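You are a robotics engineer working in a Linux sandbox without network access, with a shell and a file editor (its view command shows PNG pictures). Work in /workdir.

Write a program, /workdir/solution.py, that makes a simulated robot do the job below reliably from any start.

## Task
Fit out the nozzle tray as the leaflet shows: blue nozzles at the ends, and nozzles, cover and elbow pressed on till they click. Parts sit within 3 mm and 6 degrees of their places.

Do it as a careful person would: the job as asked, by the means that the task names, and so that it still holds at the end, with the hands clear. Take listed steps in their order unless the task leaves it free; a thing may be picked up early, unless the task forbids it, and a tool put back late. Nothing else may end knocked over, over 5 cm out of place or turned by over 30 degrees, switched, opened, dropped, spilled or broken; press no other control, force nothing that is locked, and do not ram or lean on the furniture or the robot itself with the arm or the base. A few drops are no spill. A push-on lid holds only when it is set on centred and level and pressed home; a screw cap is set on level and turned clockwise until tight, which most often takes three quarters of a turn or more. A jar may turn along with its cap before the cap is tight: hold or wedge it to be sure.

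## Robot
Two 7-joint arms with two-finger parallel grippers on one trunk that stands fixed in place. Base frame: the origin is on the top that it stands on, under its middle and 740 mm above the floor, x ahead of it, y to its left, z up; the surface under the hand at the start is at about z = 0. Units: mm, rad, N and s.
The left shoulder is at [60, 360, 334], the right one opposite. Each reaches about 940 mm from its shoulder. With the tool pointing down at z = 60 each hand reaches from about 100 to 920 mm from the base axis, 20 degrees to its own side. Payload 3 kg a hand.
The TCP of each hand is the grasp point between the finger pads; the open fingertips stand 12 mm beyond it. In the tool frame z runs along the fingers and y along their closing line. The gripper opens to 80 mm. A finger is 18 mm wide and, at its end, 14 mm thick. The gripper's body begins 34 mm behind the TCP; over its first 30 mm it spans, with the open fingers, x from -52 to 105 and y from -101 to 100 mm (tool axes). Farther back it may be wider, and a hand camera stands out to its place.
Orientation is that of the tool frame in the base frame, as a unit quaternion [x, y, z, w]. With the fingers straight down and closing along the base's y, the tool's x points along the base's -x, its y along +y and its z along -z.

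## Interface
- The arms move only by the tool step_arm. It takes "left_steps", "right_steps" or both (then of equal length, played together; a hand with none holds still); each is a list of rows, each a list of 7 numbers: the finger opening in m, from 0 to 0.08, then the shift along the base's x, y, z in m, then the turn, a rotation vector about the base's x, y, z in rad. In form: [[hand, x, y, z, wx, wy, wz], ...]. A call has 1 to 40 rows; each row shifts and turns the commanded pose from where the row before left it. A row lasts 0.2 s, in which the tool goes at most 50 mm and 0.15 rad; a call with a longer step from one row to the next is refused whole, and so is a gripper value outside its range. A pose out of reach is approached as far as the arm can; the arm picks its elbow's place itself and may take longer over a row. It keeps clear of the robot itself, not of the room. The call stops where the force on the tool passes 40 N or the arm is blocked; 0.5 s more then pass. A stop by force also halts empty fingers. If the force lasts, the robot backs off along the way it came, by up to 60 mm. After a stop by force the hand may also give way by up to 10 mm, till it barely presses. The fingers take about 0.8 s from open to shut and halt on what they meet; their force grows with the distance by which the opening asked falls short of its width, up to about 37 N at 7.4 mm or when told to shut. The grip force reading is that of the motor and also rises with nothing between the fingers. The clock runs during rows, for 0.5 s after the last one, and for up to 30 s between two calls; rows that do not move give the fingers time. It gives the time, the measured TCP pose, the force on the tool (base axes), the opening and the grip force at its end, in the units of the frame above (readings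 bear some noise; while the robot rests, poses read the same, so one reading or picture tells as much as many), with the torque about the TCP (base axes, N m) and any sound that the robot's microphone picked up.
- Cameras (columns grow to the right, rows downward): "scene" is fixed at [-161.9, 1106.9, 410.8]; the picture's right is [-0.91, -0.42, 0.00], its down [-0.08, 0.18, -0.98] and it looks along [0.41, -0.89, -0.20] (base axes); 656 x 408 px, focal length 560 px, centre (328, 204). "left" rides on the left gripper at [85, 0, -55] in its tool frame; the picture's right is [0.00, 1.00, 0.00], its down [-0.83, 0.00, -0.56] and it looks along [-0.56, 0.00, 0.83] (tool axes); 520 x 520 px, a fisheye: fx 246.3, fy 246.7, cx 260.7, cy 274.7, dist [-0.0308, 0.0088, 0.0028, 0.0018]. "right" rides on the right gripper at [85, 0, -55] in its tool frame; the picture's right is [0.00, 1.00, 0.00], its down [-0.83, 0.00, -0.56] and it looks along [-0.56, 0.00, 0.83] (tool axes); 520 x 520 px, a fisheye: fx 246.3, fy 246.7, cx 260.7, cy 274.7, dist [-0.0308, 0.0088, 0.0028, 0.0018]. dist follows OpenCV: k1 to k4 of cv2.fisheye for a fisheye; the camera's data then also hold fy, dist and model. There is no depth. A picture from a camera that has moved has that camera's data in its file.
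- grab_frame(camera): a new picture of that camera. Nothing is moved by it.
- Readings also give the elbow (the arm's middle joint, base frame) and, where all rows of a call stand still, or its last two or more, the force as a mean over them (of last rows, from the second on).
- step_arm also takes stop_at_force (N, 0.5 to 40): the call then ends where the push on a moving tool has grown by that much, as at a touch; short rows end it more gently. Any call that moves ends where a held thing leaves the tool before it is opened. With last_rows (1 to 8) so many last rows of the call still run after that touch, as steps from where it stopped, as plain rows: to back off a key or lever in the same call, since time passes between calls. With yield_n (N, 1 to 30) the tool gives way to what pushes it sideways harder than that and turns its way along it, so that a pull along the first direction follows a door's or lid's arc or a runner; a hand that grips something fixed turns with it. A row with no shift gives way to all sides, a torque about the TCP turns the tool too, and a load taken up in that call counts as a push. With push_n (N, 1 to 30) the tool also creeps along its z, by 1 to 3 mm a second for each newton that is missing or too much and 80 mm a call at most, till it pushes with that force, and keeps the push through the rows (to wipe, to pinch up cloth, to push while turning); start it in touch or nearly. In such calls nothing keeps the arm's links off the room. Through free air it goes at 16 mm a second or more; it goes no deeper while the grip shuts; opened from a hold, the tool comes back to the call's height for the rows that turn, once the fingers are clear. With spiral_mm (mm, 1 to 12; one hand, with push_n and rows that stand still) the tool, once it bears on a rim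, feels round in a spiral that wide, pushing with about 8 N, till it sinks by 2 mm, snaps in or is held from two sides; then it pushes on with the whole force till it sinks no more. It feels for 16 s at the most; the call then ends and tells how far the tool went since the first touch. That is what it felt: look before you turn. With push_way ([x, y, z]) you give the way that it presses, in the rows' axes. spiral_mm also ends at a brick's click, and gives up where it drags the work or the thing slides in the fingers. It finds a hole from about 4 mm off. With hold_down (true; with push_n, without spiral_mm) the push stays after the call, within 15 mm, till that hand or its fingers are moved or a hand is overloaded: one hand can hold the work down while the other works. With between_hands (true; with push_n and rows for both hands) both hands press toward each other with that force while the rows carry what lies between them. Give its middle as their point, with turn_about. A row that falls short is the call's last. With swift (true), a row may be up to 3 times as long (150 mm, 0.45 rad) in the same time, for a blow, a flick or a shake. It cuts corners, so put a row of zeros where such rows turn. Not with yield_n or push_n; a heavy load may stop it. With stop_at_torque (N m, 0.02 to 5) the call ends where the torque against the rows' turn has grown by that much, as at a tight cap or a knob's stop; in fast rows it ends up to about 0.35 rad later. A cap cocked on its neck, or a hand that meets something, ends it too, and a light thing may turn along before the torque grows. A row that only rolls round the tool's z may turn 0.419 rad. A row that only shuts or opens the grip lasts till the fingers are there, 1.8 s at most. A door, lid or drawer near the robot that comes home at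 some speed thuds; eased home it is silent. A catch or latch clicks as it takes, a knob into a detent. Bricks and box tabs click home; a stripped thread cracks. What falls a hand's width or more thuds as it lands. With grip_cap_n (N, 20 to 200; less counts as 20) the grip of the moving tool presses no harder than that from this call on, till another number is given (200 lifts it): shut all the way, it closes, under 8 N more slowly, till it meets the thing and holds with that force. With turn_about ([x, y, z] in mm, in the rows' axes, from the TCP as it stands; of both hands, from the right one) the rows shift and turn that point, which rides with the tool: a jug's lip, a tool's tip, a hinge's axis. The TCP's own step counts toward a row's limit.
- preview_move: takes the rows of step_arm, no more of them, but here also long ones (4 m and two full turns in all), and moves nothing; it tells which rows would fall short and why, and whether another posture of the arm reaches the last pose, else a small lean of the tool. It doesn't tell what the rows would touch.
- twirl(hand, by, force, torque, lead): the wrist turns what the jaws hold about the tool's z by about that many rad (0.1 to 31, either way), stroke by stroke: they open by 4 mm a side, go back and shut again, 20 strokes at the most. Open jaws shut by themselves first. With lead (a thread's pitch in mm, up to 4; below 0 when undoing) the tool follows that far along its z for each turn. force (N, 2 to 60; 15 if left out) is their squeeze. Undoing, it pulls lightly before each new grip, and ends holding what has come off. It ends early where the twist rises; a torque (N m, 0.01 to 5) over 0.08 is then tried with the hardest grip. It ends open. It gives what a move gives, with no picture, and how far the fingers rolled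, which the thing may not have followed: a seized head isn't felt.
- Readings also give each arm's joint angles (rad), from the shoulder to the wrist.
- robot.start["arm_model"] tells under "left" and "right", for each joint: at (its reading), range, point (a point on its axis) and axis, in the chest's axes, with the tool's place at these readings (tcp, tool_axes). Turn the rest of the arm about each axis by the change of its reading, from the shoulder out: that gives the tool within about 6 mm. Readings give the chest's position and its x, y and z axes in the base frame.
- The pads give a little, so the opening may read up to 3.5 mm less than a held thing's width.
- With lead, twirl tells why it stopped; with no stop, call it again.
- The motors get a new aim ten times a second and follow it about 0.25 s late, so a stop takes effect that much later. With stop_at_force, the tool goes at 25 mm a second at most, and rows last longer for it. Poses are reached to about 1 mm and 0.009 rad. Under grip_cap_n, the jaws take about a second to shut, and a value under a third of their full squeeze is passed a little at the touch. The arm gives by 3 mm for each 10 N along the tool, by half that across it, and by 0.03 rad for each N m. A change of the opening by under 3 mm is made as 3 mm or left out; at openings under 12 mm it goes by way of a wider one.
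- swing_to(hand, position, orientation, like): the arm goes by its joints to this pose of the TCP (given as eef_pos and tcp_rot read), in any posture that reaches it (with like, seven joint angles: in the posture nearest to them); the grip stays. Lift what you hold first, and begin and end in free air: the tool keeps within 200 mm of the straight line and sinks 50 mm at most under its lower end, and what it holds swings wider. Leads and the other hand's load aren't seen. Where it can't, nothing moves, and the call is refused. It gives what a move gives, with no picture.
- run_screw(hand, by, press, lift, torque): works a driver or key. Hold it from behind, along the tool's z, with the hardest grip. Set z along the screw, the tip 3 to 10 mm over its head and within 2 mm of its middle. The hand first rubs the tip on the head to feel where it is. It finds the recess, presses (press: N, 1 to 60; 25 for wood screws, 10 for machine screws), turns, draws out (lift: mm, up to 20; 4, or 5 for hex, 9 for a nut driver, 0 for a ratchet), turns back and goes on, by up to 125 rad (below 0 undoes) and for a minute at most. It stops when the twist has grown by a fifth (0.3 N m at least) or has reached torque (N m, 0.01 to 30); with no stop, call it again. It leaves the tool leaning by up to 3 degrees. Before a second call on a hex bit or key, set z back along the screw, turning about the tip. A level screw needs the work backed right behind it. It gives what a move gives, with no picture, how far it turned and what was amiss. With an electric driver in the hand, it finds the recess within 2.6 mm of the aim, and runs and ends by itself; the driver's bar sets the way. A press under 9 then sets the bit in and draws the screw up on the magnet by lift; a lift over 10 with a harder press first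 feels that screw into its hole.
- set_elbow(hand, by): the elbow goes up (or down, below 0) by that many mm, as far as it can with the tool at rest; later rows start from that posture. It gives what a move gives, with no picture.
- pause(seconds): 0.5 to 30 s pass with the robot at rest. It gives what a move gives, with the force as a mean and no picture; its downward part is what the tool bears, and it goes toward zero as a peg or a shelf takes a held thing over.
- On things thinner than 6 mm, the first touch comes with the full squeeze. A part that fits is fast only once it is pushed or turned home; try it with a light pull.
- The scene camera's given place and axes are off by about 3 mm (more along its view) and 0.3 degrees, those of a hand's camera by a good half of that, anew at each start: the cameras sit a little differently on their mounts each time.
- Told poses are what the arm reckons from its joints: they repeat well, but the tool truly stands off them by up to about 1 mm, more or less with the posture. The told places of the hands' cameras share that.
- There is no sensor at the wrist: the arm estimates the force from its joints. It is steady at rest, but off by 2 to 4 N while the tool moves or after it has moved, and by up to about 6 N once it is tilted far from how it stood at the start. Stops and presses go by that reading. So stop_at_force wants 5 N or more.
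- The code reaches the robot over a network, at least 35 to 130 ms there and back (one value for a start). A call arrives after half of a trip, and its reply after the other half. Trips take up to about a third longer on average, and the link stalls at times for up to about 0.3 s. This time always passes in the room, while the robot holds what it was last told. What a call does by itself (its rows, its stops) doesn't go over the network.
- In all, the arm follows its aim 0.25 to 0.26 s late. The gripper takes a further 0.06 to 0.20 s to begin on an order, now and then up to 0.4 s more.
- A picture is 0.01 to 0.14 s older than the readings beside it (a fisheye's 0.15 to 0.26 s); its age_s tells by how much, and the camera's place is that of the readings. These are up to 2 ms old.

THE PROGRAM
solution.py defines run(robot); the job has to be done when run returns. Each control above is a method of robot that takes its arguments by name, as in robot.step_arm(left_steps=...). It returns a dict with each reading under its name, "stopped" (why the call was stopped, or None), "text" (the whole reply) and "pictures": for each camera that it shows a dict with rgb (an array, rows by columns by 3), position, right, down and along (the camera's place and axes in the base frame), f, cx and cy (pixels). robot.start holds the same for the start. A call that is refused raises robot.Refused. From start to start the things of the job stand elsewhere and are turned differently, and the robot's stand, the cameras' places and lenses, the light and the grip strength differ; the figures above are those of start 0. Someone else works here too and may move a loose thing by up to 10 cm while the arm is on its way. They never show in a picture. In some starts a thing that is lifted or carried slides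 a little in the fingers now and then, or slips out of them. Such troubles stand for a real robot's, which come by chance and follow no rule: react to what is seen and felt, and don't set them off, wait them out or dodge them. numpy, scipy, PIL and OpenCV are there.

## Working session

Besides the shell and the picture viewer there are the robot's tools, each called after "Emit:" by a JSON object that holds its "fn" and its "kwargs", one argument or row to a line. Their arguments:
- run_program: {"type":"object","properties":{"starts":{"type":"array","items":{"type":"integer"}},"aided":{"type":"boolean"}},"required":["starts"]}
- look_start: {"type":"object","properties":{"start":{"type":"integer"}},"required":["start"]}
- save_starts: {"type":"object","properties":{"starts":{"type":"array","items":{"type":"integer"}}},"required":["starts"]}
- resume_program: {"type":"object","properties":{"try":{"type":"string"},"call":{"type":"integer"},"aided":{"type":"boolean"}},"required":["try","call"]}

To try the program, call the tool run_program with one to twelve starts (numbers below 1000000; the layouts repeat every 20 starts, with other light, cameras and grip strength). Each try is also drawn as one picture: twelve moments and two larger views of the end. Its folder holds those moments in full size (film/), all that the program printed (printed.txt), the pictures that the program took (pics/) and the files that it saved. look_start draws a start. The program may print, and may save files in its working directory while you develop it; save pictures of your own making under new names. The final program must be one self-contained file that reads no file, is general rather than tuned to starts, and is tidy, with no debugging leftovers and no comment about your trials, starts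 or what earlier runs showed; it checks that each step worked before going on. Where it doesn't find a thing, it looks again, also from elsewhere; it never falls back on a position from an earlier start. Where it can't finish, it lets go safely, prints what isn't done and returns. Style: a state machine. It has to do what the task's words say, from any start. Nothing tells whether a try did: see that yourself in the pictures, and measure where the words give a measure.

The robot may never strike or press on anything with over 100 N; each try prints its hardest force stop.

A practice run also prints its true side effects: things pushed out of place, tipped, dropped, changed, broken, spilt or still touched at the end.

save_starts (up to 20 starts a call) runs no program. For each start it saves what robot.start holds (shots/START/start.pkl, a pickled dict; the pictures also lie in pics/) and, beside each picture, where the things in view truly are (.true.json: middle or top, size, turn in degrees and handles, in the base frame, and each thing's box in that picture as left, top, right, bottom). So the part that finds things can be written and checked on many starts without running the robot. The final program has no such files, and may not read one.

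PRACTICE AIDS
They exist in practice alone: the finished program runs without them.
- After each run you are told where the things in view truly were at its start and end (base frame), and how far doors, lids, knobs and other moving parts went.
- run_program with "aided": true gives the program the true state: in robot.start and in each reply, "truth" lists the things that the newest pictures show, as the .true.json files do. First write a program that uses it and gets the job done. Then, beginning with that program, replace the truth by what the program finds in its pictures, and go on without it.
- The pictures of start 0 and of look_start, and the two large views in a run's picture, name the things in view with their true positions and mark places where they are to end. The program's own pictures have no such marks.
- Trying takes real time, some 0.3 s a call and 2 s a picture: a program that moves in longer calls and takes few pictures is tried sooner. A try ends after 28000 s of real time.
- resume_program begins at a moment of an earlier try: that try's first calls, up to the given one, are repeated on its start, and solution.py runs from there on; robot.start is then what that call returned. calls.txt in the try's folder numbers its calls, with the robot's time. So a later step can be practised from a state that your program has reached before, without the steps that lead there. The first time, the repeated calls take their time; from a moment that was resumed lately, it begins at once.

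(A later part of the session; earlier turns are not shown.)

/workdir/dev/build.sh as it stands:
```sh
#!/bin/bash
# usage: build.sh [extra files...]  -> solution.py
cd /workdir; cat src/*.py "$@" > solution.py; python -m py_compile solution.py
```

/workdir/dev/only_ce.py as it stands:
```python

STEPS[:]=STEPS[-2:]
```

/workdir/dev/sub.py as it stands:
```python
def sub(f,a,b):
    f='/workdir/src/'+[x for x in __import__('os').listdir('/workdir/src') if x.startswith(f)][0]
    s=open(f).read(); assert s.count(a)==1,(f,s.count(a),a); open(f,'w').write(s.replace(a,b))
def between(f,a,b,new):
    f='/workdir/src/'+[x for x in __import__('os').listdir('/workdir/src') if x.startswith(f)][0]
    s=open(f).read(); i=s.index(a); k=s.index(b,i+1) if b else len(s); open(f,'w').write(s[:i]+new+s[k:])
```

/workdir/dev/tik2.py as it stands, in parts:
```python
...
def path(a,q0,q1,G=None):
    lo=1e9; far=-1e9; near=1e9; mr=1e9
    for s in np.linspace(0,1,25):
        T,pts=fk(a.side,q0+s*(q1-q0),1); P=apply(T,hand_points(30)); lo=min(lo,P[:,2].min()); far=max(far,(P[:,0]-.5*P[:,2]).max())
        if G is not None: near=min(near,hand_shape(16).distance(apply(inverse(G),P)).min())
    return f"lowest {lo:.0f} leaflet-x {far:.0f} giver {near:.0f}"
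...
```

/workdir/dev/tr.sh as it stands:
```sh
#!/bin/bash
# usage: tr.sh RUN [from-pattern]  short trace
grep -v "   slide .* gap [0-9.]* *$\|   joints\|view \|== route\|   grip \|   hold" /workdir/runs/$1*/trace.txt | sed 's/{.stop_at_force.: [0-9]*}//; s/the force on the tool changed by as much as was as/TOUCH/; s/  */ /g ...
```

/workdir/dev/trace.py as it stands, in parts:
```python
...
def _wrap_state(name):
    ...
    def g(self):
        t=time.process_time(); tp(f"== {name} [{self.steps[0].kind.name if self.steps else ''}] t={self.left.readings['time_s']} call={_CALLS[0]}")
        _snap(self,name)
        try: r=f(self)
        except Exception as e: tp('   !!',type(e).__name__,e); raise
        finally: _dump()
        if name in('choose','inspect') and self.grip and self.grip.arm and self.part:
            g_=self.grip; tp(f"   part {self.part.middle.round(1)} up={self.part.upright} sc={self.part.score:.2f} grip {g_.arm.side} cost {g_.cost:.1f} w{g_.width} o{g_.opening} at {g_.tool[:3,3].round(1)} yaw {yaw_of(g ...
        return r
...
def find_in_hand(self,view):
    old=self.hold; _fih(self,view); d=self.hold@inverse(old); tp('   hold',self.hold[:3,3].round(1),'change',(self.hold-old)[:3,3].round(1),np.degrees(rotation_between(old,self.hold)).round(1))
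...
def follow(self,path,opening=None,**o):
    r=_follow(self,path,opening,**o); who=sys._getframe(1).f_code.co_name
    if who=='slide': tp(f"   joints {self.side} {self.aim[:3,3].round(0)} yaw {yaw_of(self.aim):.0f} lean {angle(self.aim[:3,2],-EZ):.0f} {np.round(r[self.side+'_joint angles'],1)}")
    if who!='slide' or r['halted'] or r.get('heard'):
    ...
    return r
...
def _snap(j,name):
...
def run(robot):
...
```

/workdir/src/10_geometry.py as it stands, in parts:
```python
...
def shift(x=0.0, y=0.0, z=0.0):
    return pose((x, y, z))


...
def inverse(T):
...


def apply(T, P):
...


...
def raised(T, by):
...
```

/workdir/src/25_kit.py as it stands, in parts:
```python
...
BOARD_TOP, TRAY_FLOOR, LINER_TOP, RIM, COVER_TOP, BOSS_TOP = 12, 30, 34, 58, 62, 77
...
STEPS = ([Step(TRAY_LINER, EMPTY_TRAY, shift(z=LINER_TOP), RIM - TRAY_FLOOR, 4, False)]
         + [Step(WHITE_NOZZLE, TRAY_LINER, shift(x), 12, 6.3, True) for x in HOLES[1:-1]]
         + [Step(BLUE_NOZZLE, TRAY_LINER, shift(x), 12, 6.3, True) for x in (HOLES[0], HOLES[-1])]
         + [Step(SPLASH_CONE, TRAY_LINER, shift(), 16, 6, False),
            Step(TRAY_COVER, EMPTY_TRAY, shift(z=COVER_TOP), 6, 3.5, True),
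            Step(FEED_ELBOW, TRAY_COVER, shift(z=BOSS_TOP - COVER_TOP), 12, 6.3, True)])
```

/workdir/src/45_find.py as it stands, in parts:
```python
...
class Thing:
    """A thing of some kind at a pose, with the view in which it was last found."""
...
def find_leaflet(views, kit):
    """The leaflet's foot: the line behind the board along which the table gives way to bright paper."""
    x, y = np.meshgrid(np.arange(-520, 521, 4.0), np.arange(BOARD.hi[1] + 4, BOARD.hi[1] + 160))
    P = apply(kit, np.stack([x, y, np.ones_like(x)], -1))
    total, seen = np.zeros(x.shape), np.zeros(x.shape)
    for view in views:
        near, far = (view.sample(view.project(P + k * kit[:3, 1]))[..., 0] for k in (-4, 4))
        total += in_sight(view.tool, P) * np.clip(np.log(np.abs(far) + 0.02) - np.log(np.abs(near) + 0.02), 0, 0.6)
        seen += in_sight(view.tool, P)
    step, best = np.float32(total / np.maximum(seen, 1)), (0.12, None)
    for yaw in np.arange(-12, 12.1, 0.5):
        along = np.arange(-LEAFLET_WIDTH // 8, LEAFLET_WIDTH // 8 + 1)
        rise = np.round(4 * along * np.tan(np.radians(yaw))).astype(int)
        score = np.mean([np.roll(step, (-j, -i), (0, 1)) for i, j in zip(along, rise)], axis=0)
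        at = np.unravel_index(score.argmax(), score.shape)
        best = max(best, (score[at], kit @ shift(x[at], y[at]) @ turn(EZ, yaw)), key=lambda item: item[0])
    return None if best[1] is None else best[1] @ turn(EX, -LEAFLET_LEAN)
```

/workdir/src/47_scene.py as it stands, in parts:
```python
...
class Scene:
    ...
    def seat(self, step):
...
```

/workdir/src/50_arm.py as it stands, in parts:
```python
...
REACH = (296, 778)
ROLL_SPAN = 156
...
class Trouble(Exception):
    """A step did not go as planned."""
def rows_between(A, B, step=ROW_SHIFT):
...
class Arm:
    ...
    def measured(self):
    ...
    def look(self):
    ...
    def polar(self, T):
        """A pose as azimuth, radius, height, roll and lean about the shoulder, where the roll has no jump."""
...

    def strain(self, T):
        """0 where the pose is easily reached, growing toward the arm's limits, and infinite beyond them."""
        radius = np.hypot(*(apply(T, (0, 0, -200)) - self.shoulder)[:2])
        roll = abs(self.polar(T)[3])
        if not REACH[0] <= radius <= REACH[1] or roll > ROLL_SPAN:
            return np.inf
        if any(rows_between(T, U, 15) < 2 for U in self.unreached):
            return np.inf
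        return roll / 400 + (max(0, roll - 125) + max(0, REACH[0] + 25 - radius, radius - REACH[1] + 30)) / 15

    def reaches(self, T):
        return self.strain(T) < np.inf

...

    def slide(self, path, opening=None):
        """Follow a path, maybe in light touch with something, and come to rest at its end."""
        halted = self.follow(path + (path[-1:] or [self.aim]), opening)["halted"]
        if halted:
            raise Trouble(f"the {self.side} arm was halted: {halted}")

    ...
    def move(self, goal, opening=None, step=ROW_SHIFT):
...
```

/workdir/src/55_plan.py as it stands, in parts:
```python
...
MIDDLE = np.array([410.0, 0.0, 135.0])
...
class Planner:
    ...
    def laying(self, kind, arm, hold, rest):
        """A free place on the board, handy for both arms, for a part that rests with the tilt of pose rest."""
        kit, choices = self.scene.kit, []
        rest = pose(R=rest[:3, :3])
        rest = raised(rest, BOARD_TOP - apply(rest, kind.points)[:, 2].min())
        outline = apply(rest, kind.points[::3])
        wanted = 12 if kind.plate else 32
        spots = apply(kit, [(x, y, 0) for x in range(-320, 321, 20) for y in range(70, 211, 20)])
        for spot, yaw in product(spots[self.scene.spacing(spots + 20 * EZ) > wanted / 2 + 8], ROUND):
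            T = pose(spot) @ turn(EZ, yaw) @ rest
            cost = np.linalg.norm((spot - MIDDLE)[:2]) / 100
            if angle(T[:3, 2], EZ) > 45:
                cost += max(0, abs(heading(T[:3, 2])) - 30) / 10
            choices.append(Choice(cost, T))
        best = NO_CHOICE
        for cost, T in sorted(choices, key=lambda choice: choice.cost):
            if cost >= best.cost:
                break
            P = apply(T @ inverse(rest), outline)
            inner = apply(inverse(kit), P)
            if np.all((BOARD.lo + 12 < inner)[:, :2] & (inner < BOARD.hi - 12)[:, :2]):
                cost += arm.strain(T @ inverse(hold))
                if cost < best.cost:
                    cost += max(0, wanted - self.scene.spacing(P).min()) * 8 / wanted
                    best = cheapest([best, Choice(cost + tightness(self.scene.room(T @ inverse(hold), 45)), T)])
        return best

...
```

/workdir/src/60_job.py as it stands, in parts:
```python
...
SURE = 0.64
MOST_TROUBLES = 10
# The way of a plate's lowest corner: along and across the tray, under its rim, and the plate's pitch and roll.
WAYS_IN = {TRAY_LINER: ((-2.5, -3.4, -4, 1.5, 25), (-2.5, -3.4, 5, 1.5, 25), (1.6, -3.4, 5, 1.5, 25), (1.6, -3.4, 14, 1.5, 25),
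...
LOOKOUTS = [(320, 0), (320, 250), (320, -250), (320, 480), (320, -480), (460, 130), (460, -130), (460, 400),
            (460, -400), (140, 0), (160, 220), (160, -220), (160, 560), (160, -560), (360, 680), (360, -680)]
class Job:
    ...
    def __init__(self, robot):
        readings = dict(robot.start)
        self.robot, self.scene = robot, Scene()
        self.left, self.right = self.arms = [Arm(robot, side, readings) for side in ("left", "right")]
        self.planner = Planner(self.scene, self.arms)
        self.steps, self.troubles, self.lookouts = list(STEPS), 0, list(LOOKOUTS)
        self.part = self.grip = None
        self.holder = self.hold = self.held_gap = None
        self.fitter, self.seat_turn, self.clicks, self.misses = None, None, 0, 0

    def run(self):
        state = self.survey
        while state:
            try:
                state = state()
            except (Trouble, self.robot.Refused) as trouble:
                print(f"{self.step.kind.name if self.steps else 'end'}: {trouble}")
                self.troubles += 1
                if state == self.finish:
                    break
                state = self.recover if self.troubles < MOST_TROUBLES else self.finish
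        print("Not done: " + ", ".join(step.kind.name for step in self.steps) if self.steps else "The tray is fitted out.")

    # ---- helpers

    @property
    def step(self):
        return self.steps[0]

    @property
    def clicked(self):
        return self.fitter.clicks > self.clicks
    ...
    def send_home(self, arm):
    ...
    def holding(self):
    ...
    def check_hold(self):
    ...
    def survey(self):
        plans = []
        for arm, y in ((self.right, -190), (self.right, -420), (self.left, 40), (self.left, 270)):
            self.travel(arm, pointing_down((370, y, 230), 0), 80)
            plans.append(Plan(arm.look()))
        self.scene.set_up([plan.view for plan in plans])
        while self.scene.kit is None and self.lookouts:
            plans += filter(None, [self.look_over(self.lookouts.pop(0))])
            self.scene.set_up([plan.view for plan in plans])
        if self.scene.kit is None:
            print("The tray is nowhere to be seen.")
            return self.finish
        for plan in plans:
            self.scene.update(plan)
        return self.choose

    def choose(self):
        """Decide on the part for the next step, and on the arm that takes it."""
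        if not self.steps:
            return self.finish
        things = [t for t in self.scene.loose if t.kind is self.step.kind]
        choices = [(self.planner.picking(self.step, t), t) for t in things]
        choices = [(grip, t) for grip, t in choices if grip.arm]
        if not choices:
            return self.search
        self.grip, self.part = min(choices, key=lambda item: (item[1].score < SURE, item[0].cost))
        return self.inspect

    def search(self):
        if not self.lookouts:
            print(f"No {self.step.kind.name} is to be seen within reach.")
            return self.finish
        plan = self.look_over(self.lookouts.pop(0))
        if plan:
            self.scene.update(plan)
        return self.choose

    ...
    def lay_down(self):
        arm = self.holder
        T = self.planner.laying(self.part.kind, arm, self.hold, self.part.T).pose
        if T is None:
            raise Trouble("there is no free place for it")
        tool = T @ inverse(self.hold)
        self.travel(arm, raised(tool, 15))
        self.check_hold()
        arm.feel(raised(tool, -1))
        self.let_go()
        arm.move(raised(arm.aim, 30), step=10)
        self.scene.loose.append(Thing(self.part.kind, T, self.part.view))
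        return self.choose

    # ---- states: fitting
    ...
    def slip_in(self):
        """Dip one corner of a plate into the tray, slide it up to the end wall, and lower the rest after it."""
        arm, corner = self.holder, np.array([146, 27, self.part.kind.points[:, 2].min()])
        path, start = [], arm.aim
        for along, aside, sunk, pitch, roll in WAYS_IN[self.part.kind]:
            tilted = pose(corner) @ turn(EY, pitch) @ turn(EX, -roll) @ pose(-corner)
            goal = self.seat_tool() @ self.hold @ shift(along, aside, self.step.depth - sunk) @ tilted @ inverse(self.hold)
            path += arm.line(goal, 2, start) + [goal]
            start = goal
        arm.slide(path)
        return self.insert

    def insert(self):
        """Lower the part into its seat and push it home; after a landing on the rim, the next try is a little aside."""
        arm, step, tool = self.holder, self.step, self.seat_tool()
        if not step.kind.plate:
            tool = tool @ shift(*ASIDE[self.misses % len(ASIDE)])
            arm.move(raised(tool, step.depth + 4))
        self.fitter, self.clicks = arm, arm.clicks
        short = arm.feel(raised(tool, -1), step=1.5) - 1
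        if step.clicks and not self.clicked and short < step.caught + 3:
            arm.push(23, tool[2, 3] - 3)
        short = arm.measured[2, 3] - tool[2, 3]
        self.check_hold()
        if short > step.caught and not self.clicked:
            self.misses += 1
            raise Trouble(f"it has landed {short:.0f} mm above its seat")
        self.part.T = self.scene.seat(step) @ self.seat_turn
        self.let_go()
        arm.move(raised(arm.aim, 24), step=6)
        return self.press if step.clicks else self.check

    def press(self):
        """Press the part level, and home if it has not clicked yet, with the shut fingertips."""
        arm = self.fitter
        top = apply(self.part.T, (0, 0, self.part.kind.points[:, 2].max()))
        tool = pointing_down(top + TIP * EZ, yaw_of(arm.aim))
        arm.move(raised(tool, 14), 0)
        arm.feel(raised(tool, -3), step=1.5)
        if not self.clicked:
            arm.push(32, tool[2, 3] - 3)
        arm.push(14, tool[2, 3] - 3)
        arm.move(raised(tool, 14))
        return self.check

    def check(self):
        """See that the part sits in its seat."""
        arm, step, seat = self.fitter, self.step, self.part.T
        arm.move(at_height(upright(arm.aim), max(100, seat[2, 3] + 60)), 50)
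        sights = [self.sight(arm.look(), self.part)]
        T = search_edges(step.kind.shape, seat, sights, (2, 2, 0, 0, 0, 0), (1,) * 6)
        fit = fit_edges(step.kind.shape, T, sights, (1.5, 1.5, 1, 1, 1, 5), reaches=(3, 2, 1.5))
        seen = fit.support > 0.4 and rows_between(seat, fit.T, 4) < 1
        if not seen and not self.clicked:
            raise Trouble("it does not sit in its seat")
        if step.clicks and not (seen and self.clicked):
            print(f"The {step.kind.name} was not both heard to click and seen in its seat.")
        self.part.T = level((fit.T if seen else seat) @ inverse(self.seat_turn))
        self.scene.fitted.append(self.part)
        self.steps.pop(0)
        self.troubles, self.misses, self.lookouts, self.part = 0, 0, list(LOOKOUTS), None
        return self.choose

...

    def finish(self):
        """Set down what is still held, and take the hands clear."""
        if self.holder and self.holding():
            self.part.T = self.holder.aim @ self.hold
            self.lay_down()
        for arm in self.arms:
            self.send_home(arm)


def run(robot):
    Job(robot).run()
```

```bash
cd /workdir/dev && cat > /tmp/ed.py <<'E'
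from sub import *
sub('50_','''        return roll / 400 + (max(0, roll - 125) + max(0, REACH[0] + 25 - radius, radius - REACH[1] + 30)) / 15''',
'''        return roll / 400 + (max(0, roll - 125) + max(0, REACH[0] + 45 - radius, radius - REACH[1] + 25)) / 15''')
sub('50_','''    def slide(self, path, opening=None):
        """Follow a path, maybe in light touch with something, and come to rest at its end."""
        halted = self.follow(path + (path[-1:] or [self.aim]), opening)["halted"]''','''    def slide(self, path, opening=None, **options):
        """Follow a path, maybe in light touch with something, and come to rest at its end."""
        halted = self.follow(path + (path[-1:] or [self.aim]), opening, **options)["halted"]''')
sub('60_','''        arm.slide(path)
''','''        arm.slide(path, stop_at_force=15)
''')
sub('25_','shift(z=BOSS_TOP - COVER_TOP), 12, 6.3, True)','shift(z=BOSS_TOP - COVER_TOP), 12, 5, True)')
sub('60_','''        short = arm.measured[2, 3] - tool[2, 3]
        self.check_hold()
        if short > step.caught and not self.clicked:
            self.misses += 1
            raise Trouble(f"it has landed {short:.0f} mm above its seat")
''','''            if not self.clicked:
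                self.find_in_hand(arm.look())
        self.check_hold()
        off = (inverse(self.scene.seat(step)) @ arm.measured @ self.hold)[:3, 3]
        if not self.clicked and (off[2] > step.caught or np.hypot(*off[:2]) > 4):
            self.misses += 1
            raise Trouble(f"it has landed {off[2]:.0f} mm above its seat and {np.hypot(*off[:2]):.0f} mm beside it")
''')
E
PYTHONPATH=. python /tmp/ed.py; cd ..; dev/build.sh dev/trace.py dev/only_ce.py
```

```text
(no output)
```

Emit:
{"fn": "run_program", "kwargs": {
  "starts": [22,23,20,33],
  "aided": true
}}

```text
start 22: the program ran to its end; ended at 131 s after 71 calls; force stops 0; side effects: none; picture: runs/032_start22/film.png
truly, at the start (base frame, mm): tray liner middle [440.0, 80.0, 30.0], turned -90.0 degrees; splash cone middle [328.0, -245.0, 23.0], turned 41.0 degrees; white drip nozzle middle [310.0, 205.0, 20.0], turned -131.0 degrees; white drip nozzle middle [340.0, 112.0, 28.0], turned -90.0 degrees; blue drip nozzle middle [340.0, 156.0, 28.0], turned -90.0 degrees; white drip nozzle middle [379.0, 16.0, 20.0], turned -117.0 degrees; white drip nozzle middle [338.0, -94.0, 20.0], turned -26.0 degrees; blue drip nozzle middle [375.0, -34.0, 20.0], turned 82.0 degrees; tray cover middle [440.0, -300.0, 25.0], turned -90.0 degrees; feed elbow middle [335.0, -350.0, 31.0], turned -90.0 degrees; tray leaflet middle [618.0, -85.0, 133.0], turned -91.0 degrees; tray kit board middle [335.0, -110.0, 16.0], turned -90.0 degrees
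truly, at the end (base frame, mm): tray liner middle [440.0, 80.0, 30.0], turned -90.0 degrees; splash cone middle [328.0, -245.0, 23.0], turned 41.0 degrees; white drip nozzle middle [309.0, 206.0, 20.0], turned 139.0 degrees; white drip nozzle middle [340.0, 112.0, 28.0], turned -90.0 degrees; blue drip nozzle middle [340.0, 156.0, 28.0], turned -90.0 degrees; white drip nozzle middle [378.0, 17.0, 20.0], turned 153.0 degrees; white drip nozzle middle [337.0, -95.0, 20.0], turned -116.0 degrees; blue drip nozzle middle [373.0, -34.0, 20.0], turned 172.0 degrees; tray cover middle [250.0, -111.0, 65.0], turned -90.0 degrees; feed elbow middle [250.0, -121.0, 83.0], turned -91.0 degrees
The tray is fitted out.

start 23: the program ran to its end; ended at 185 s after 89 calls; force stops 0; side effects: none; picture: runs/032_start23/film.png
truly, at the start (base frame, mm): tray liner middle [440.0, 80.0, 30.0], turned -90.0 degrees; splash cone middle [330.0, -259.0, 23.0], turned -105.0 degrees; white drip nozzle middle [367.0, 232.0, 20.0], turned -21.0 degrees; white drip nozzle middle [340.0, 112.0, 28.0], turned -90.0 degrees; blue drip nozzle middle [340.0, 156.0, 28.0], turned -90.0 degrees; white drip nozzle middle [367.0, 69.0, 20.0], turned 160.0 degrees; white drip nozzle middle [340.0, -20.0, 28.0], turned -90.0 degrees; blue drip nozzle middle [340.0, 24.0, 28.0], turned -90.0 degrees; tray cover middle [468.0, -248.0, 25.0], turned -87.0 degrees; feed elbow middle [390.0, -420.0, 20.0], turned -85.0 degrees; tray leaflet middle [623.0, -105.0, 133.0], turned -89.0 degrees; tray kit board middle [335.0, -110.0, 16.0], turned -90.0 degrees
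truly, at the end (base frame, mm): tray liner middle [440.0, 80.0, 30.0], turned -90.0 degrees; splash cone middle [330.0, -259.0, 23.0], turned -105.0 degrees; white drip nozzle middle [367.0, 232.0, 20.0], turned -21.0 degrees; white drip nozzle middle [340.0, 112.0, 28.0], turned -90.0 degrees; blue drip nozzle middle [340.0, 156.0, 28.0], turned -90.0 degrees; white drip nozzle middle [367.0, 69.0, 20.0], turned 160.0 degrees; white drip nozzle middle [340.0, -20.0, 28.0], turned -90.0 degrees; blue drip nozzle middle [340.0, 24.0, 28.0], turned -90.0 degrees; tray cover middle [251.0, -111.0, 65.0], turned 90.0 degrees; feed elbow middle [250.0, -121.0, 83.0], turned -91.0 degrees
The tray is fitted out.

start 20: the program ran to its end; ended at 173 s after 86 calls; force stops 0; side effects: none; picture: runs/032_start20/film.png
truly, at the start (base frame, mm): tray liner middle [440.0, 80.0, 30.0], turned -90.0 degrees; splash cone middle [332.0, -154.0, 23.0], turned 41.0 degrees; white drip nozzle middle [351.0, 245.0, 20.0], turned 82.0 degrees; white drip nozzle middle [312.0, 99.0, 20.0], turned -26.0 degrees; blue drip nozzle middle [371.0, 178.0, 20.0], turned 35.0 degrees; white drip nozzle middle [340.0, 68.0, 28.0], turned -90.0 degrees; white drip nozzle middle [360.0, -76.0, 20.0], turned 59.0 degrees; blue drip nozzle middle [385.0, -7.0, 20.0], turned 105.0 degrees; tray cover middle [440.0, -300.0, 25.0], turned -90.0 degrees; feed elbow middle [331.0, -387.0, 20.0], turned -18.0 degrees; tray leaflet middle [624.0, -110.0, 133.0], turned -91.0 degrees; tray kit board middle [335.0, -110.0, 16.0], turned -90.0 degrees
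truly, at the end (base frame, mm): tray liner middle [440.0, 80.0, 30.0], turned -90.0 degrees; splash cone middle [332.0, -154.0, 23.0], turned 41.0 degrees; white drip nozzle middle [352.0, 245.0, 20.0], turned -8.0 degrees; white drip nozzle middle [312.0, 100.0, 20.0], turned 63.0 degrees; blue drip nozzle middle [370.0, 179.0, 20.0], turned 125.0 degrees; white drip nozzle middle [340.0, 68.0, 28.0], turned -90.0 degrees; white drip nozzle middle [361.0, -77.0, 20.0], turned -31.0 degrees; blue drip nozzle middle [387.0, -7.0, 20.0], turned 16.0 degrees; tray cover middle [250.0, -110.0, 65.0], turned -90.0 degrees; feed elbow middle [250.0, -120.0, 83.0], turned -90.0 degrees
The tray is fitted out.

start 33: the program ran to its end; ended at 22526 s after 10676 calls; force stops 0; side effects: none; picture: runs/032_start33/film.png
truly, at the start (base frame, mm): tray liner middle [440.0, -20.0, 30.0], turned -90.0 degrees; splash cone middle [386.0, -234.0, 23.0], turned 12.0 degrees; white drip nozzle middle [389.0, 133.0, 20.0], turned 0.0 degrees; white drip nozzle middle [379.0, 27.0, 20.0], turned 176.0 degrees; blue drip nozzle middle [340.0, 56.0, 28.0], turned -90.0 degrees; white drip nozzle middle [340.0, -32.0, 28.0], turned -90.0 degrees; white drip nozzle middle [351.0, -189.0, 20.0], turned 174.0 degrees; blue drip nozzle middle [375.0, -52.0, 20.0], turned -115.0 degrees; tray cover middle [469.0, -339.0, 25.0], turned 93.0 degrees; feed elbow middle [355.0, -470.0, 20.0], turned -158.0 degrees; tray leaflet middle [630.0, -206.0, 133.0], turned -89.0 degrees; tray kit board middle [335.0, -210.0, 16.0], turned -90.0 degrees; nozzle tray middle [250.0, -210.0, 35.0], turned -90.0 degrees
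truly, at the end (base frame, mm): tray liner middle [440.0, -20.0, 30.0], turned -90.0 degrees; splash cone middle [386.0, -234.0, 23.0], turned 12.0 degrees; white drip nozzle middle [389.0, 135.0, 20.0], turned 90.0 degrees; white drip nozzle middle [379.0, 29.0, 20.0], turned 86.0 degrees; blue drip nozzle middle [340.0, 56.0, 28.0], turned -90.0 degrees; white drip nozzle middle [340.0, -32.0, 28.0], turned -90.0 degrees; white drip nozzle middle [351.0, -188.0, 20.0], turned 84.0 degrees; blue drip nozzle middle [374.0, -51.0, 20.0], turned 156.0 degrees; tray cover middle [420.0, -410.0, 25.0], turned 97.0 degrees; feed elbow middle [355.0, -470.0, 20.0], turned -158.0 degrees
cover: it is not under the hand
cover: it is not where it was seen
cover: the fingers met something 9 mm early
cover: the fingers met something 9 mm early
cover: it found no way there; nothing moved
Not done: cover, elbow
```

```bash
cd /workdir; du -sh runs/032_start33; dev/tr.sh 032_start33 | cut -c1-170 | head -70; df -h /workdir | tail -1
```

```text
2.2G	runs/032_start33
== survey [cover] t=0.0 call=0
 fit find_kit None sup 0.54 at [249.1 -210.6 0. ] d [-0.9 -1.1 0. ]
== choose [cover] t=16.7 call=10
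 part [468.6 -340.5 17.6] up=True sc=0.84 grip right cost 7.1 w24 o36 at [468.7 -340.5 37.8] yaw 2 lean 0 room 3.5 cpu 0.1
== inspect [cover] t=16.7 call=10
 part [467.7 -339.7 17. ] up=True sc=0.86 grip right cost 7.1 w24 o36 at [467.6 -339.7 37.2] yaw 2 lean 0 room 3.9 cpu 1.6
== approach [cover] t=43.7 call=13
 fit approach cover sup 0.87 at [468.3 -339.2 20.9] d [0.7 0.5 -0.3] ERR [-0.6 -0.2 -1.6] tilt 1.2/0 yaw 92.4/93.0
== pick [cover] t=47.3 call=15
 feel right at [468.8 -339.1 36.5] goal [468.8 -339.2 36.9] F [-1.2, -1.3, 0.4] gap 36.0 
== lay_down [cover] t=54.3 call=19
 feel right at [419.6 -410. 37.1] goal [419.8 -410.2 37.6] F [-0.6, 1.2, -0.9] gap 23.4 
== choose [cover] t=66.7 call=23
 part [419.4 -410.3 18.8] up=True sc=1.00 grip right cost 7.1 w24 o36 at [419.5 -410.3 39. ] yaw 2 lean 0 room 3.7 cpu 0.1
== inspect [cover] t=66.7 call=23
 part [418.4 -410.5 17.1] up=True sc=0.88 grip right cost 7.1 w24 o36 at [418.4 -410.5 37.2] yaw 2 lean 0 room 3.9 cpu 2.2
== approach [cover] t=68.8 call=25
 fit approach cover sup 0.86 at [419.3 -410. 20.7] d [0.8 0.5 -0.5] ERR [-0.7 0. -1.8] tilt 1.4/0 yaw 92.5/93.0
== pick [cover] t=72.9 call=27
 feel right at [420. -410.5 37.1] goal [419.7 -410. 36.7] F [1.1, 0.3, -1.0] gap 36.6 
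== lay_down [cover] t=79.8 call=31
 feel right at [420.3 -410.1 38.6] goal [420. -410.2 38.4] F [0.3, 1.0, -0.9] gap 23.4 
== choose [cover] t=91.5 call=35
 part [419.3 -410.3 18.9] up=True sc=1.00 grip right cost 7.1 w24 o36 at [419.5 -410.3 39. ] yaw 2 lean 0 room 3.7 cpu 0.1
== inspect [cover] t=91.5 call=35
 part [419. -410.3 17.3] up=True sc=0.89 grip right cost 7.1 w24 o36 at [419. -410.3 37.5] yaw 2 lean 0 room 3.9 cpu 2.2
== approach [cover] t=93.7 call=37
 fit approach cover sup 0.86 at [420.2 -409.8 21. ] d [0.2 0.5 -0.5] ERR [0.3 0.2 -1.5] tilt 1.5/0 yaw 92.6/93.0
== pick [cover] t=97.8 call=39
 feel right at [421.3 -409.7 37.9] goal [420.7 -409.8 36.9] F [-0.6, 0.0, -0.1] gap 36.3 
== lay_down [cover] t=104.7 call=43
 feel right at [420.6 -410.3 38.8] goal [420.5 -410.2 38.8] F [-0.5, -1.1, -0.9] gap 23.4 
== choose [cover] t=116.6 call=47
 part [419.3 -410.3 18.7] up=True sc=1.00 grip right cost 7.1 w24 o36 at [419.5 -410.3 38.9] yaw 3 lean 0 room 3.7 cpu 0.1
== inspect [cover] t=116.6 call=47
 part [418.6 -410.4 17.2] up=True sc=0.89 grip right cost 7.1 w24 o36 at [418.6 -410.4 37.4] yaw 3 lean 0 room 3.9 cpu 2.1
== approach [cover] t=118.8 call=49
 fit approach cover sup 0.84 at [419.5 -410.4 21.1] d [0.9 0. -0.3] ERR [-0.5 -0.4 -1.4] tilt 1.5/0 yaw 92.5/93.0
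== pick [cover] t=122.8 call=51
 feel right at [420.3 -410.6 37.9] goal [419.9 -410.3 37.1] F [-0.2, 1.2, -0.3] gap 36.3 
== lay_down [cover] t=129.8 call=55
 feel right at [419.7 -410.7 39.2] goal [420.2 -410.2 38.8] F [-2.7, -0.1, -1.5] gap 23.4 
== choose [cover] t=141.8 call=59
 part [419.3 -410.3 18.8] up=True sc=1.00 grip right cost 7.1 w24 o36 at [419.5 -410.3 39. ] yaw 3 lean 0 room 3.7 cpu 0.1
== inspect [cover] t=141.8 call=59
 part [418.4 -410.4 16.8] up=True sc=0.89 grip right cost 7.1 w24 o36 at [418.4 -410.4 37. ] yaw 2 lean 0 room 4.0 cpu 2.2
== approach [cover] t=144.0 call=61
 fit approach cover sup 0.86 at [419.9 -411.1 21.3] d [0.5 0.3 0.3] ERR [-0. -1.1 -1.2] tilt 1.2/0 yaw 92.7/93.0
== pick [cover] t=148.1 call=63
 feel right at [420. -410.7 37.8] goal [420.3 -411.1 37.3] F [1.3, 0.5, -1.2] gap 36.3 
== lay_down [cover] t=155.1 call=67
 feel right at [419.9 -409.8 38.7] goal [419.6 -410.3 38.1] F [0.6, -0.3, -0.2] gap 23.4 
== choose [cover] t=167.1 call=71
 part [419.4 -410.3 18.4] up=True sc=1.00 grip right cost 7.1 w24 o36 at [419.5 -410.3 38.6] yaw 3 lean 0 room 3.8 cpu 0.1
== inspect [cover] t=167.1 call=71
 part [418.2 -410.1 17. ] up=True sc=0.90 grip right cost 7.1 w24 o36 at [418.2 -410.1 37.2] yaw 2 lean 0 room 3.9 cpu 2.2
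== approach [cover] t=169.2 call=73
 fit approach cover sup 0.85 at [419.5 -409.7 20.8] d [0.3 0.4 -0.4] ERR [-0.4 -0.7 -1.7] tilt 1.3/0 yaw 92.7/93.0
== pick [cover] t=173.3 call=75
 feel right at [420. -409.5 37.6] goal [419.9 -409.7 36.8] F [-0.9, -0.8, -1.0] gap 36.3 
== lay_down [cover] t=180.1 call=79
 feel right at [419.8 -410.3 38.3] goal [419.9 -410.2 38.4] F [0.0, -0.2, -0.9] gap 23.4 
== choose [cover] t=192.1 call=83
 part [419.4 -410.3 18.5] up=True sc=1.00 grip right cost 7.1 w24 o36 at [419.5 -410.3 38.7] yaw 3 lean 0 room 3.8 cpu 0.1
== inspect [cover] t=192.1 call=83
 part [418.2 -410.5 16.8] up=True sc=0.90 grip right cost 7.1 w24 o36 at [418.2 -410.5 37. ] yaw 3 lean 0 room 3.9 cpu 2.2
== approach [cover] t=194.3 call=85
 fit approach cover sup 0.85 at [419.5 -410.2 20.8] d [0.3 0.3 -0.2] ERR [-0.4 -0.2 -1.7] tilt 1.3/0 yaw 92.7/93.0
== pick [cover] t=198.4 call=87
 feel right at [420.6 -409.9 37.5] goal [420. -410.2 36.8] F [-0.4, 0.0, 0.0] gap 36.3 
/dev/vda        252G  4.8G   77G   6% /
```

```bash
cd /workdir && rm -rf runs/032_start33/{pics,views.pkl,snaps.txt} && cd dev && cat > /tmp/ed.py <<'E'
from sub import *
between('50_','    def strain(self','    def reaches','''    def stretch(self, p):
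        """0 where the wrist stands easily over p, growing toward the arm's limits, and infinite beyond them."""
        radius = np.hypot(*(p - self.shoulder)[:2])
        return max(0, REACH[0] + 45 - radius, radius - REACH[1] + 25) / 15 if REACH[0] <= radius <= REACH[1] else np.inf

    def strain(self, T):
        """The same for a pose, with the wrist's roll."""
        roll = abs(self.polar(T)[3])
        if roll > ROLL_SPAN or any(rows_between(T, U, 15) < 2 for U in self.unreached):
            return np.inf
        return self.stretch(apply(T, (0, 0, -200))) + roll / 400 + max(0, roll - 125) / 15

''')
sub('55_','''            cost = np.linalg.norm((spot - MIDDLE)[:2]) / 100
''','''            cost = np.linalg.norm((spot - MIDDLE)[:2]) / 100 + min(30, sum(a.stretch(spot) for a in self.arms))
''')
between('60_','    def run(self):','    # ---- helpers','''    def run(self):
        state = self.survey
        while state and self.troubles < MOST_TROUBLES and self.passes < MOST_PASSES:
            self.passes += 1
            try:
                state = state()
            except (Trouble, self.robot.Refused) as trouble:
                print(f"{self.step.kind.name}: {trouble}")
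                self.troubles += 1
                state = self.recover
        self.finish()

''')
sub('60_','MOST_TROUBLES = 10\n','MOST_TROUBLES, MOST_PASSES = 10, 110\n')
sub('60_','self.steps, self.troubles, self.lookouts = list(STEPS), 0, list(LOOKOUTS)','self.steps, self.troubles, self.passes, self.lookouts = list(STEPS), 0, 0, list(LOOKOUTS)')
sub('60_','self.troubles, self.misses, self.lookouts, self.part = 0, 0, list(LOOKOUTS), None','self.troubles, self.passes, self.misses, self.lookouts, self.part = 0, 0, 0, list(LOOKOUTS), None')
sub('60_','''seen.")
            return self.finish''','''seen.")
            return None''')
sub('60_','''        if not self.steps:
            return self.finish''','''        if not self.steps:
            return None''')
sub('60_','''reach.")
            return self.finish''','''reach.")
            return None''')
sub('60_','''        self.scene.loose.append(Thing(self.part.kind, T, self.part.view))
''','''        self.scene.loose.append(Thing(self.part.kind, T, self.part.view))
        self.troubles += 1
''')
between('60_','    def finish(self):','\n\ndef run','''    def finish(self):
        """Set down what is still held, take the hands clear, and tell how far the job got."""
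        for action in (self.set_down, lambda: self.send_home(self.left), lambda: self.send_home(self.right)):
            try:
                action()
            except (Trouble, self.robot.Refused) as trouble:
                print(f"At the end: {trouble}")
        left = ", ".join(step.kind.name for step in self.steps)
        print(f"Not done: {left}" if left else "The tray is fitted out.")

    def set_down(self):
        if self.holding():
            self.holder.move(raised(self.holder.aim, 30), step=10)
            self.part.T = self.holder.aim @ self.hold
            self.lay_down()
''')
E
PYTHONPATH=. python /tmp/ed.py
python - <<'E'
s=open('/workdir/dev/trace.py').read()
s=s.replace("        _snap(self,name)\n","        _snap(self,name)\n        if self.left.readings['time_s']>1700 and name not in('finish','lay_down'): print('WATCHDOG'); return None\n")
open('/workdir/dev/trace.py','w').write(s)
E
cd ..; dev/build.sh dev/trace.py
```

```text
(no output)
```

Emit:
{"fn": "run_program", "kwargs": {
  "starts": [28,33,20,21],
  "aided": true
}}

```text
start 28: the program ran to its end; ended at 547 s after 294 calls; force stops 0; side effects: none; picture: runs/033_start28/film.png
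truly, at the start (base frame, mm): tray liner middle [440.0, 80.0, 30.0], turned -90.0 degrees; splash cone middle [383.0, -116.0, 23.0], turned 125.0 degrees; white drip nozzle middle [386.0, 304.0, 8.0], turned -48.0 degrees; white drip nozzle middle [381.0, 115.0, 20.0], turned 117.0 degrees; blue drip nozzle middle [340.0, 156.0, 28.0], turned -90.0 degrees; white drip nozzle middle [340.0, 68.0, 28.0], turned -90.0 degrees; white drip nozzle middle [340.0, -20.0, 28.0], turned -90.0 degrees; blue drip nozzle middle [380.0, 45.0, 20.0], turned -135.0 degrees; tray cover middle [440.0, -300.0, 25.0], turned -90.0 degrees; feed elbow middle [368.0, -325.0, 20.0], turned -82.0 degrees; tray leaflet middle [625.0, -105.0, 133.0], turned -89.0 degrees; tray kit board middle [335.0, -110.0, 16.0], turned -90.0 degrees; nozzle tray middle [250.0, -110.0, 35.0], turned -90.0 degrees
truly, at the end (base frame, mm): tray liner middle [249.0, -108.0, 40.0], turned 90.0 degrees; splash cone middle [383.0, -116.0, 23.0], turned 125.0 degrees; white drip nozzle middle [250.0, -145.0, 37.0], turned -48.0 degrees; white drip nozzle middle [250.0, -189.0, 37.0], turned 53.0 degrees; blue drip nozzle middle [378.0, 173.0, 27.0], turned -28.0 degrees; white drip nozzle middle [250.0, -29.0, 37.0], turned -45.0 degrees; white drip nozzle middle [250.0, -73.0, 37.0], turned -30.0 degrees; blue drip nozzle middle [417.0, 30.0, 27.0], turned -60.0 degrees; tray cover middle [440.0, -300.0, 25.0], turned -90.0 degrees; feed elbow middle [368.0, -325.0, 20.0], turned -82.0 degrees
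blue nozzle: the right arm was halted: stopped in row 4 (right hand): the held thing left the tool; the commanded pose is now the measured one
blue nozzle: it has landed 7 mm above its seat and 1 mm beside it
blue nozzle: it has landed 10 mm above its seat and 0 mm beside it
blue nozzle: it has landed 10 mm above its seat and 1 mm beside it
Not done: blue nozzle, blue nozzle, cone, cover, elbow

start 33: the program ran to its end; ended at 567 s after 323 calls; force stops 0; side effects: none; picture: runs/033_start33/film.png
truly, at the start (base frame, mm): tray liner middle [440.0, -20.0, 30.0], turned -90.0 degrees; splash cone middle [386.0, -234.0, 23.0], turned 12.0 degrees; white drip nozzle middle [389.0, 133.0, 20.0], turned 0.0 degrees; white drip nozzle middle [379.0, 27.0, 20.0], turned 176.0 degrees; blue drip nozzle middle [340.0, 56.0, 28.0], turned -90.0 degrees; white drip nozzle middle [340.0, -32.0, 28.0], turned -90.0 degrees; white drip nozzle middle [351.0, -189.0, 20.0], turned 174.0 degrees; blue drip nozzle middle [375.0, -52.0, 20.0], turned -115.0 degrees; tray cover middle [469.0, -339.0, 25.0], turned 93.0 degrees; feed elbow middle [355.0, -470.0, 20.0], turned -158.0 degrees; tray leaflet middle [630.0, -206.0, 133.0], turned -89.0 degrees; tray kit board middle [335.0, -210.0, 16.0], turned -90.0 degrees; nozzle tray middle [250.0, -210.0, 35.0], turned -90.0 degrees
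truly, at the end (base frame, mm): tray liner middle [250.0, -209.0, 40.0], turned 90.0 degrees; splash cone middle [386.0, -234.0, 23.0], turned 12.0 degrees; white drip nozzle middle [250.0, -174.0, 37.0], turned 134.0 degrees; white drip nozzle middle [250.0, -246.0, 37.0], turned 108.0 degrees; blue drip nozzle middle [251.0, -104.0, 42.0], turned 2.0 degrees; white drip nozzle middle [250.0, -130.0, 37.0], turned -135.0 degrees; white drip nozzle middle [250.0, -290.0, 37.0], turned 108.0 degrees; blue drip nozzle middle [418.0, -9.0, 27.0], turned -100.0 degrees; tray cover middle [469.0, -339.0, 25.0], turned 93.0 degrees; feed elbow middle [355.0, -471.0, 20.0], turned -158.0 degrees
liner: the left arm was halted: out of reach
blue nozzle: it has landed 10 mm above its seat and 1 mm beside it
blue nozzle: it has landed 6 mm above its seat and 2 mm beside it
blue nozzle: it does not sit in its seat
blue nozzle: it has landed 11 mm above its seat and 2 mm beside it
Not done: blue nozzle, blue nozzle, cone, cover, elbow

start 20: the program ran to its end; ended at 648 s after 354 calls; force stops 2, the hardest at 45 N; side effects: wt cone is still touched; picture: runs/033_start20/film.png
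truly, at the start (base frame, mm): tray liner middle [440.0, 80.0, 30.0], turned -90.0 degrees; splash cone middle [332.0, -154.0, 23.0], turned 41.0 degrees; white drip nozzle middle [351.0, 245.0, 20.0], turned 82.0 degrees; white drip nozzle middle [312.0, 99.0, 20.0], turned -26.0 degrees; blue drip nozzle middle [371.0, 178.0, 20.0], turned 35.0 degrees; white drip nozzle middle [340.0, 68.0, 28.0], turned -90.0 degrees; white drip nozzle middle [360.0, -76.0, 20.0], turned 59.0 degrees; blue drip nozzle middle [385.0, -7.0, 20.0], turned 105.0 degrees; tray cover middle [440.0, -300.0, 25.0], turned -90.0 degrees; feed elbow middle [331.0, -387.0, 20.0], turned -18.0 degrees; tray leaflet middle [624.0, -110.0, 133.0], turned -91.0 degrees; tray kit board middle [335.0, -110.0, 16.0], turned -90.0 degrees
truly, at the end (base frame, mm): tray liner middle [325.0, 599.0, 290.0], turned 127.0 degrees; splash cone middle [327.0, 600.0, 298.0], turned 143.0 degrees; white drip nozzle middle [303.0, 627.0, 287.0], turned -95.0 degrees; white drip nozzle middle [373.0, 534.0, 288.0], turned 168.0 degrees; blue drip nozzle middle [400.0, 499.0, 289.0], turned 177.0 degrees; white drip nozzle middle [277.0, 662.0, 286.0], turned -9.0 degrees; white drip nozzle middle [347.0, 569.0, 288.0], turned 144.0 degrees; blue drip nozzle middle [250.0, 697.0, 286.0], turned -156.0 degrees; tray cover middle [440.0, -300.0, 25.0], turned -90.0 degrees; feed elbow middle [331.0, -387.0, 20.0], turned -18.0 degrees; nozzle tray middle [325.0, 598.0, 285.0], turned -53.0 degrees
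white nozzle: the right arm was halted: stopped in row 6 (right hand): the force on the tool passed its limit at 40 N (the readings are from after the stop); the commanded pose is now the measured one
cone: it has landed 12 mm above its seat and 1 mm beside it
cone: the liner is not made out
cone: the liner is not made out
cone: the liner is not made out
cone: the liner is not made out
At the end: the left arm was halted: stopped in row 2 (left hand): the force on the tool passed its limit at 45 N (the readings are from after the stop); the commanded pose is now the measured one
Not done: cone, cover, elbow

start 21: the program ran to its end; ended at 349 s after 155 calls; force stops 4, the hardest at 40 N; side effects: none; picture: runs/033_start21/film.png
truly, at the start (base frame, mm): tray liner middle [440.0, 80.0, 30.0], turned -90.0 degrees; splash cone middle [509.0, -21.0, 14.0], turned 89.0 degrees; white drip nozzle middle [355.0, 237.0, 20.0], turned -169.0 degrees; white drip nozzle middle [311.0, 107.0, 20.0], turned 161.0 degrees; blue drip nozzle middle [378.0, 186.0, 20.0], turned 62.0 degrees; white drip nozzle middle [340.0, 68.0, 28.0], turned -90.0 degrees; white drip nozzle middle [388.0, -19.0, 20.0], turned 44.0 degrees; blue drip nozzle middle [366.0, 34.0, 20.0], turned -17.0 degrees; tray cover middle [440.0, -300.0, 25.0], turned -90.0 degrees; feed elbow middle [372.0, -398.0, 20.0], turned 97.0 degrees; tray leaflet middle [620.0, -110.0, 133.0], turned -90.0 degrees; tray kit board middle [335.0, -110.0, 16.0], turned -90.0 degrees; nozzle tray middle [250.0, -110.0, 35.0], turned -90.0 degrees
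truly, at the end (base frame, mm): tray liner middle [250.0, -110.0, 40.0], turned 90.0 degrees; splash cone middle [509.0, -21.0, 14.0], turned 89.0 degrees; white drip nozzle middle [355.0, 237.0, 20.0], turned -169.0 degrees; white drip nozzle middle [250.0, -74.0, 37.0], turned 14.0 degrees; blue drip nozzle middle [378.0, 186.0, 20.0], turned 62.0 degrees; white drip nozzle middle [250.0, -30.0, 37.0], turned -50.0 degrees; white drip nozzle middle [392.0, -46.0, 20.0], turned -134.0 degrees; blue drip nozzle middle [366.0, 34.0, 20.0], turned -17.0 degrees; tray cover middle [440.0, -300.0, 25.0], turned -90.0 degrees; feed elbow middle [372.0, -398.0, 20.0], turned 97.0 degrees
white nozzle: the left arm was halted: stopped in row 2 (left hand): the force on the tool passed its limit at 40 N (the readings are from after the stop); the commanded pose is now the measured one
white nozzle: the left arm was halted: stopped in row 1 (left hand): the force on the tool passed its limit at 40 N (the readings are from after the stop); the commanded pose is now the measured one
white nozzle: the left arm was halted: stopped in row 2 (left hand): the force on the tool passed its limit at 40 N (the readings are from after the stop); the commanded pose is now the measured one
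Not done: white nozzle, white nozzle, blue nozzle, blue nozzle, cone, cover, elbow
```

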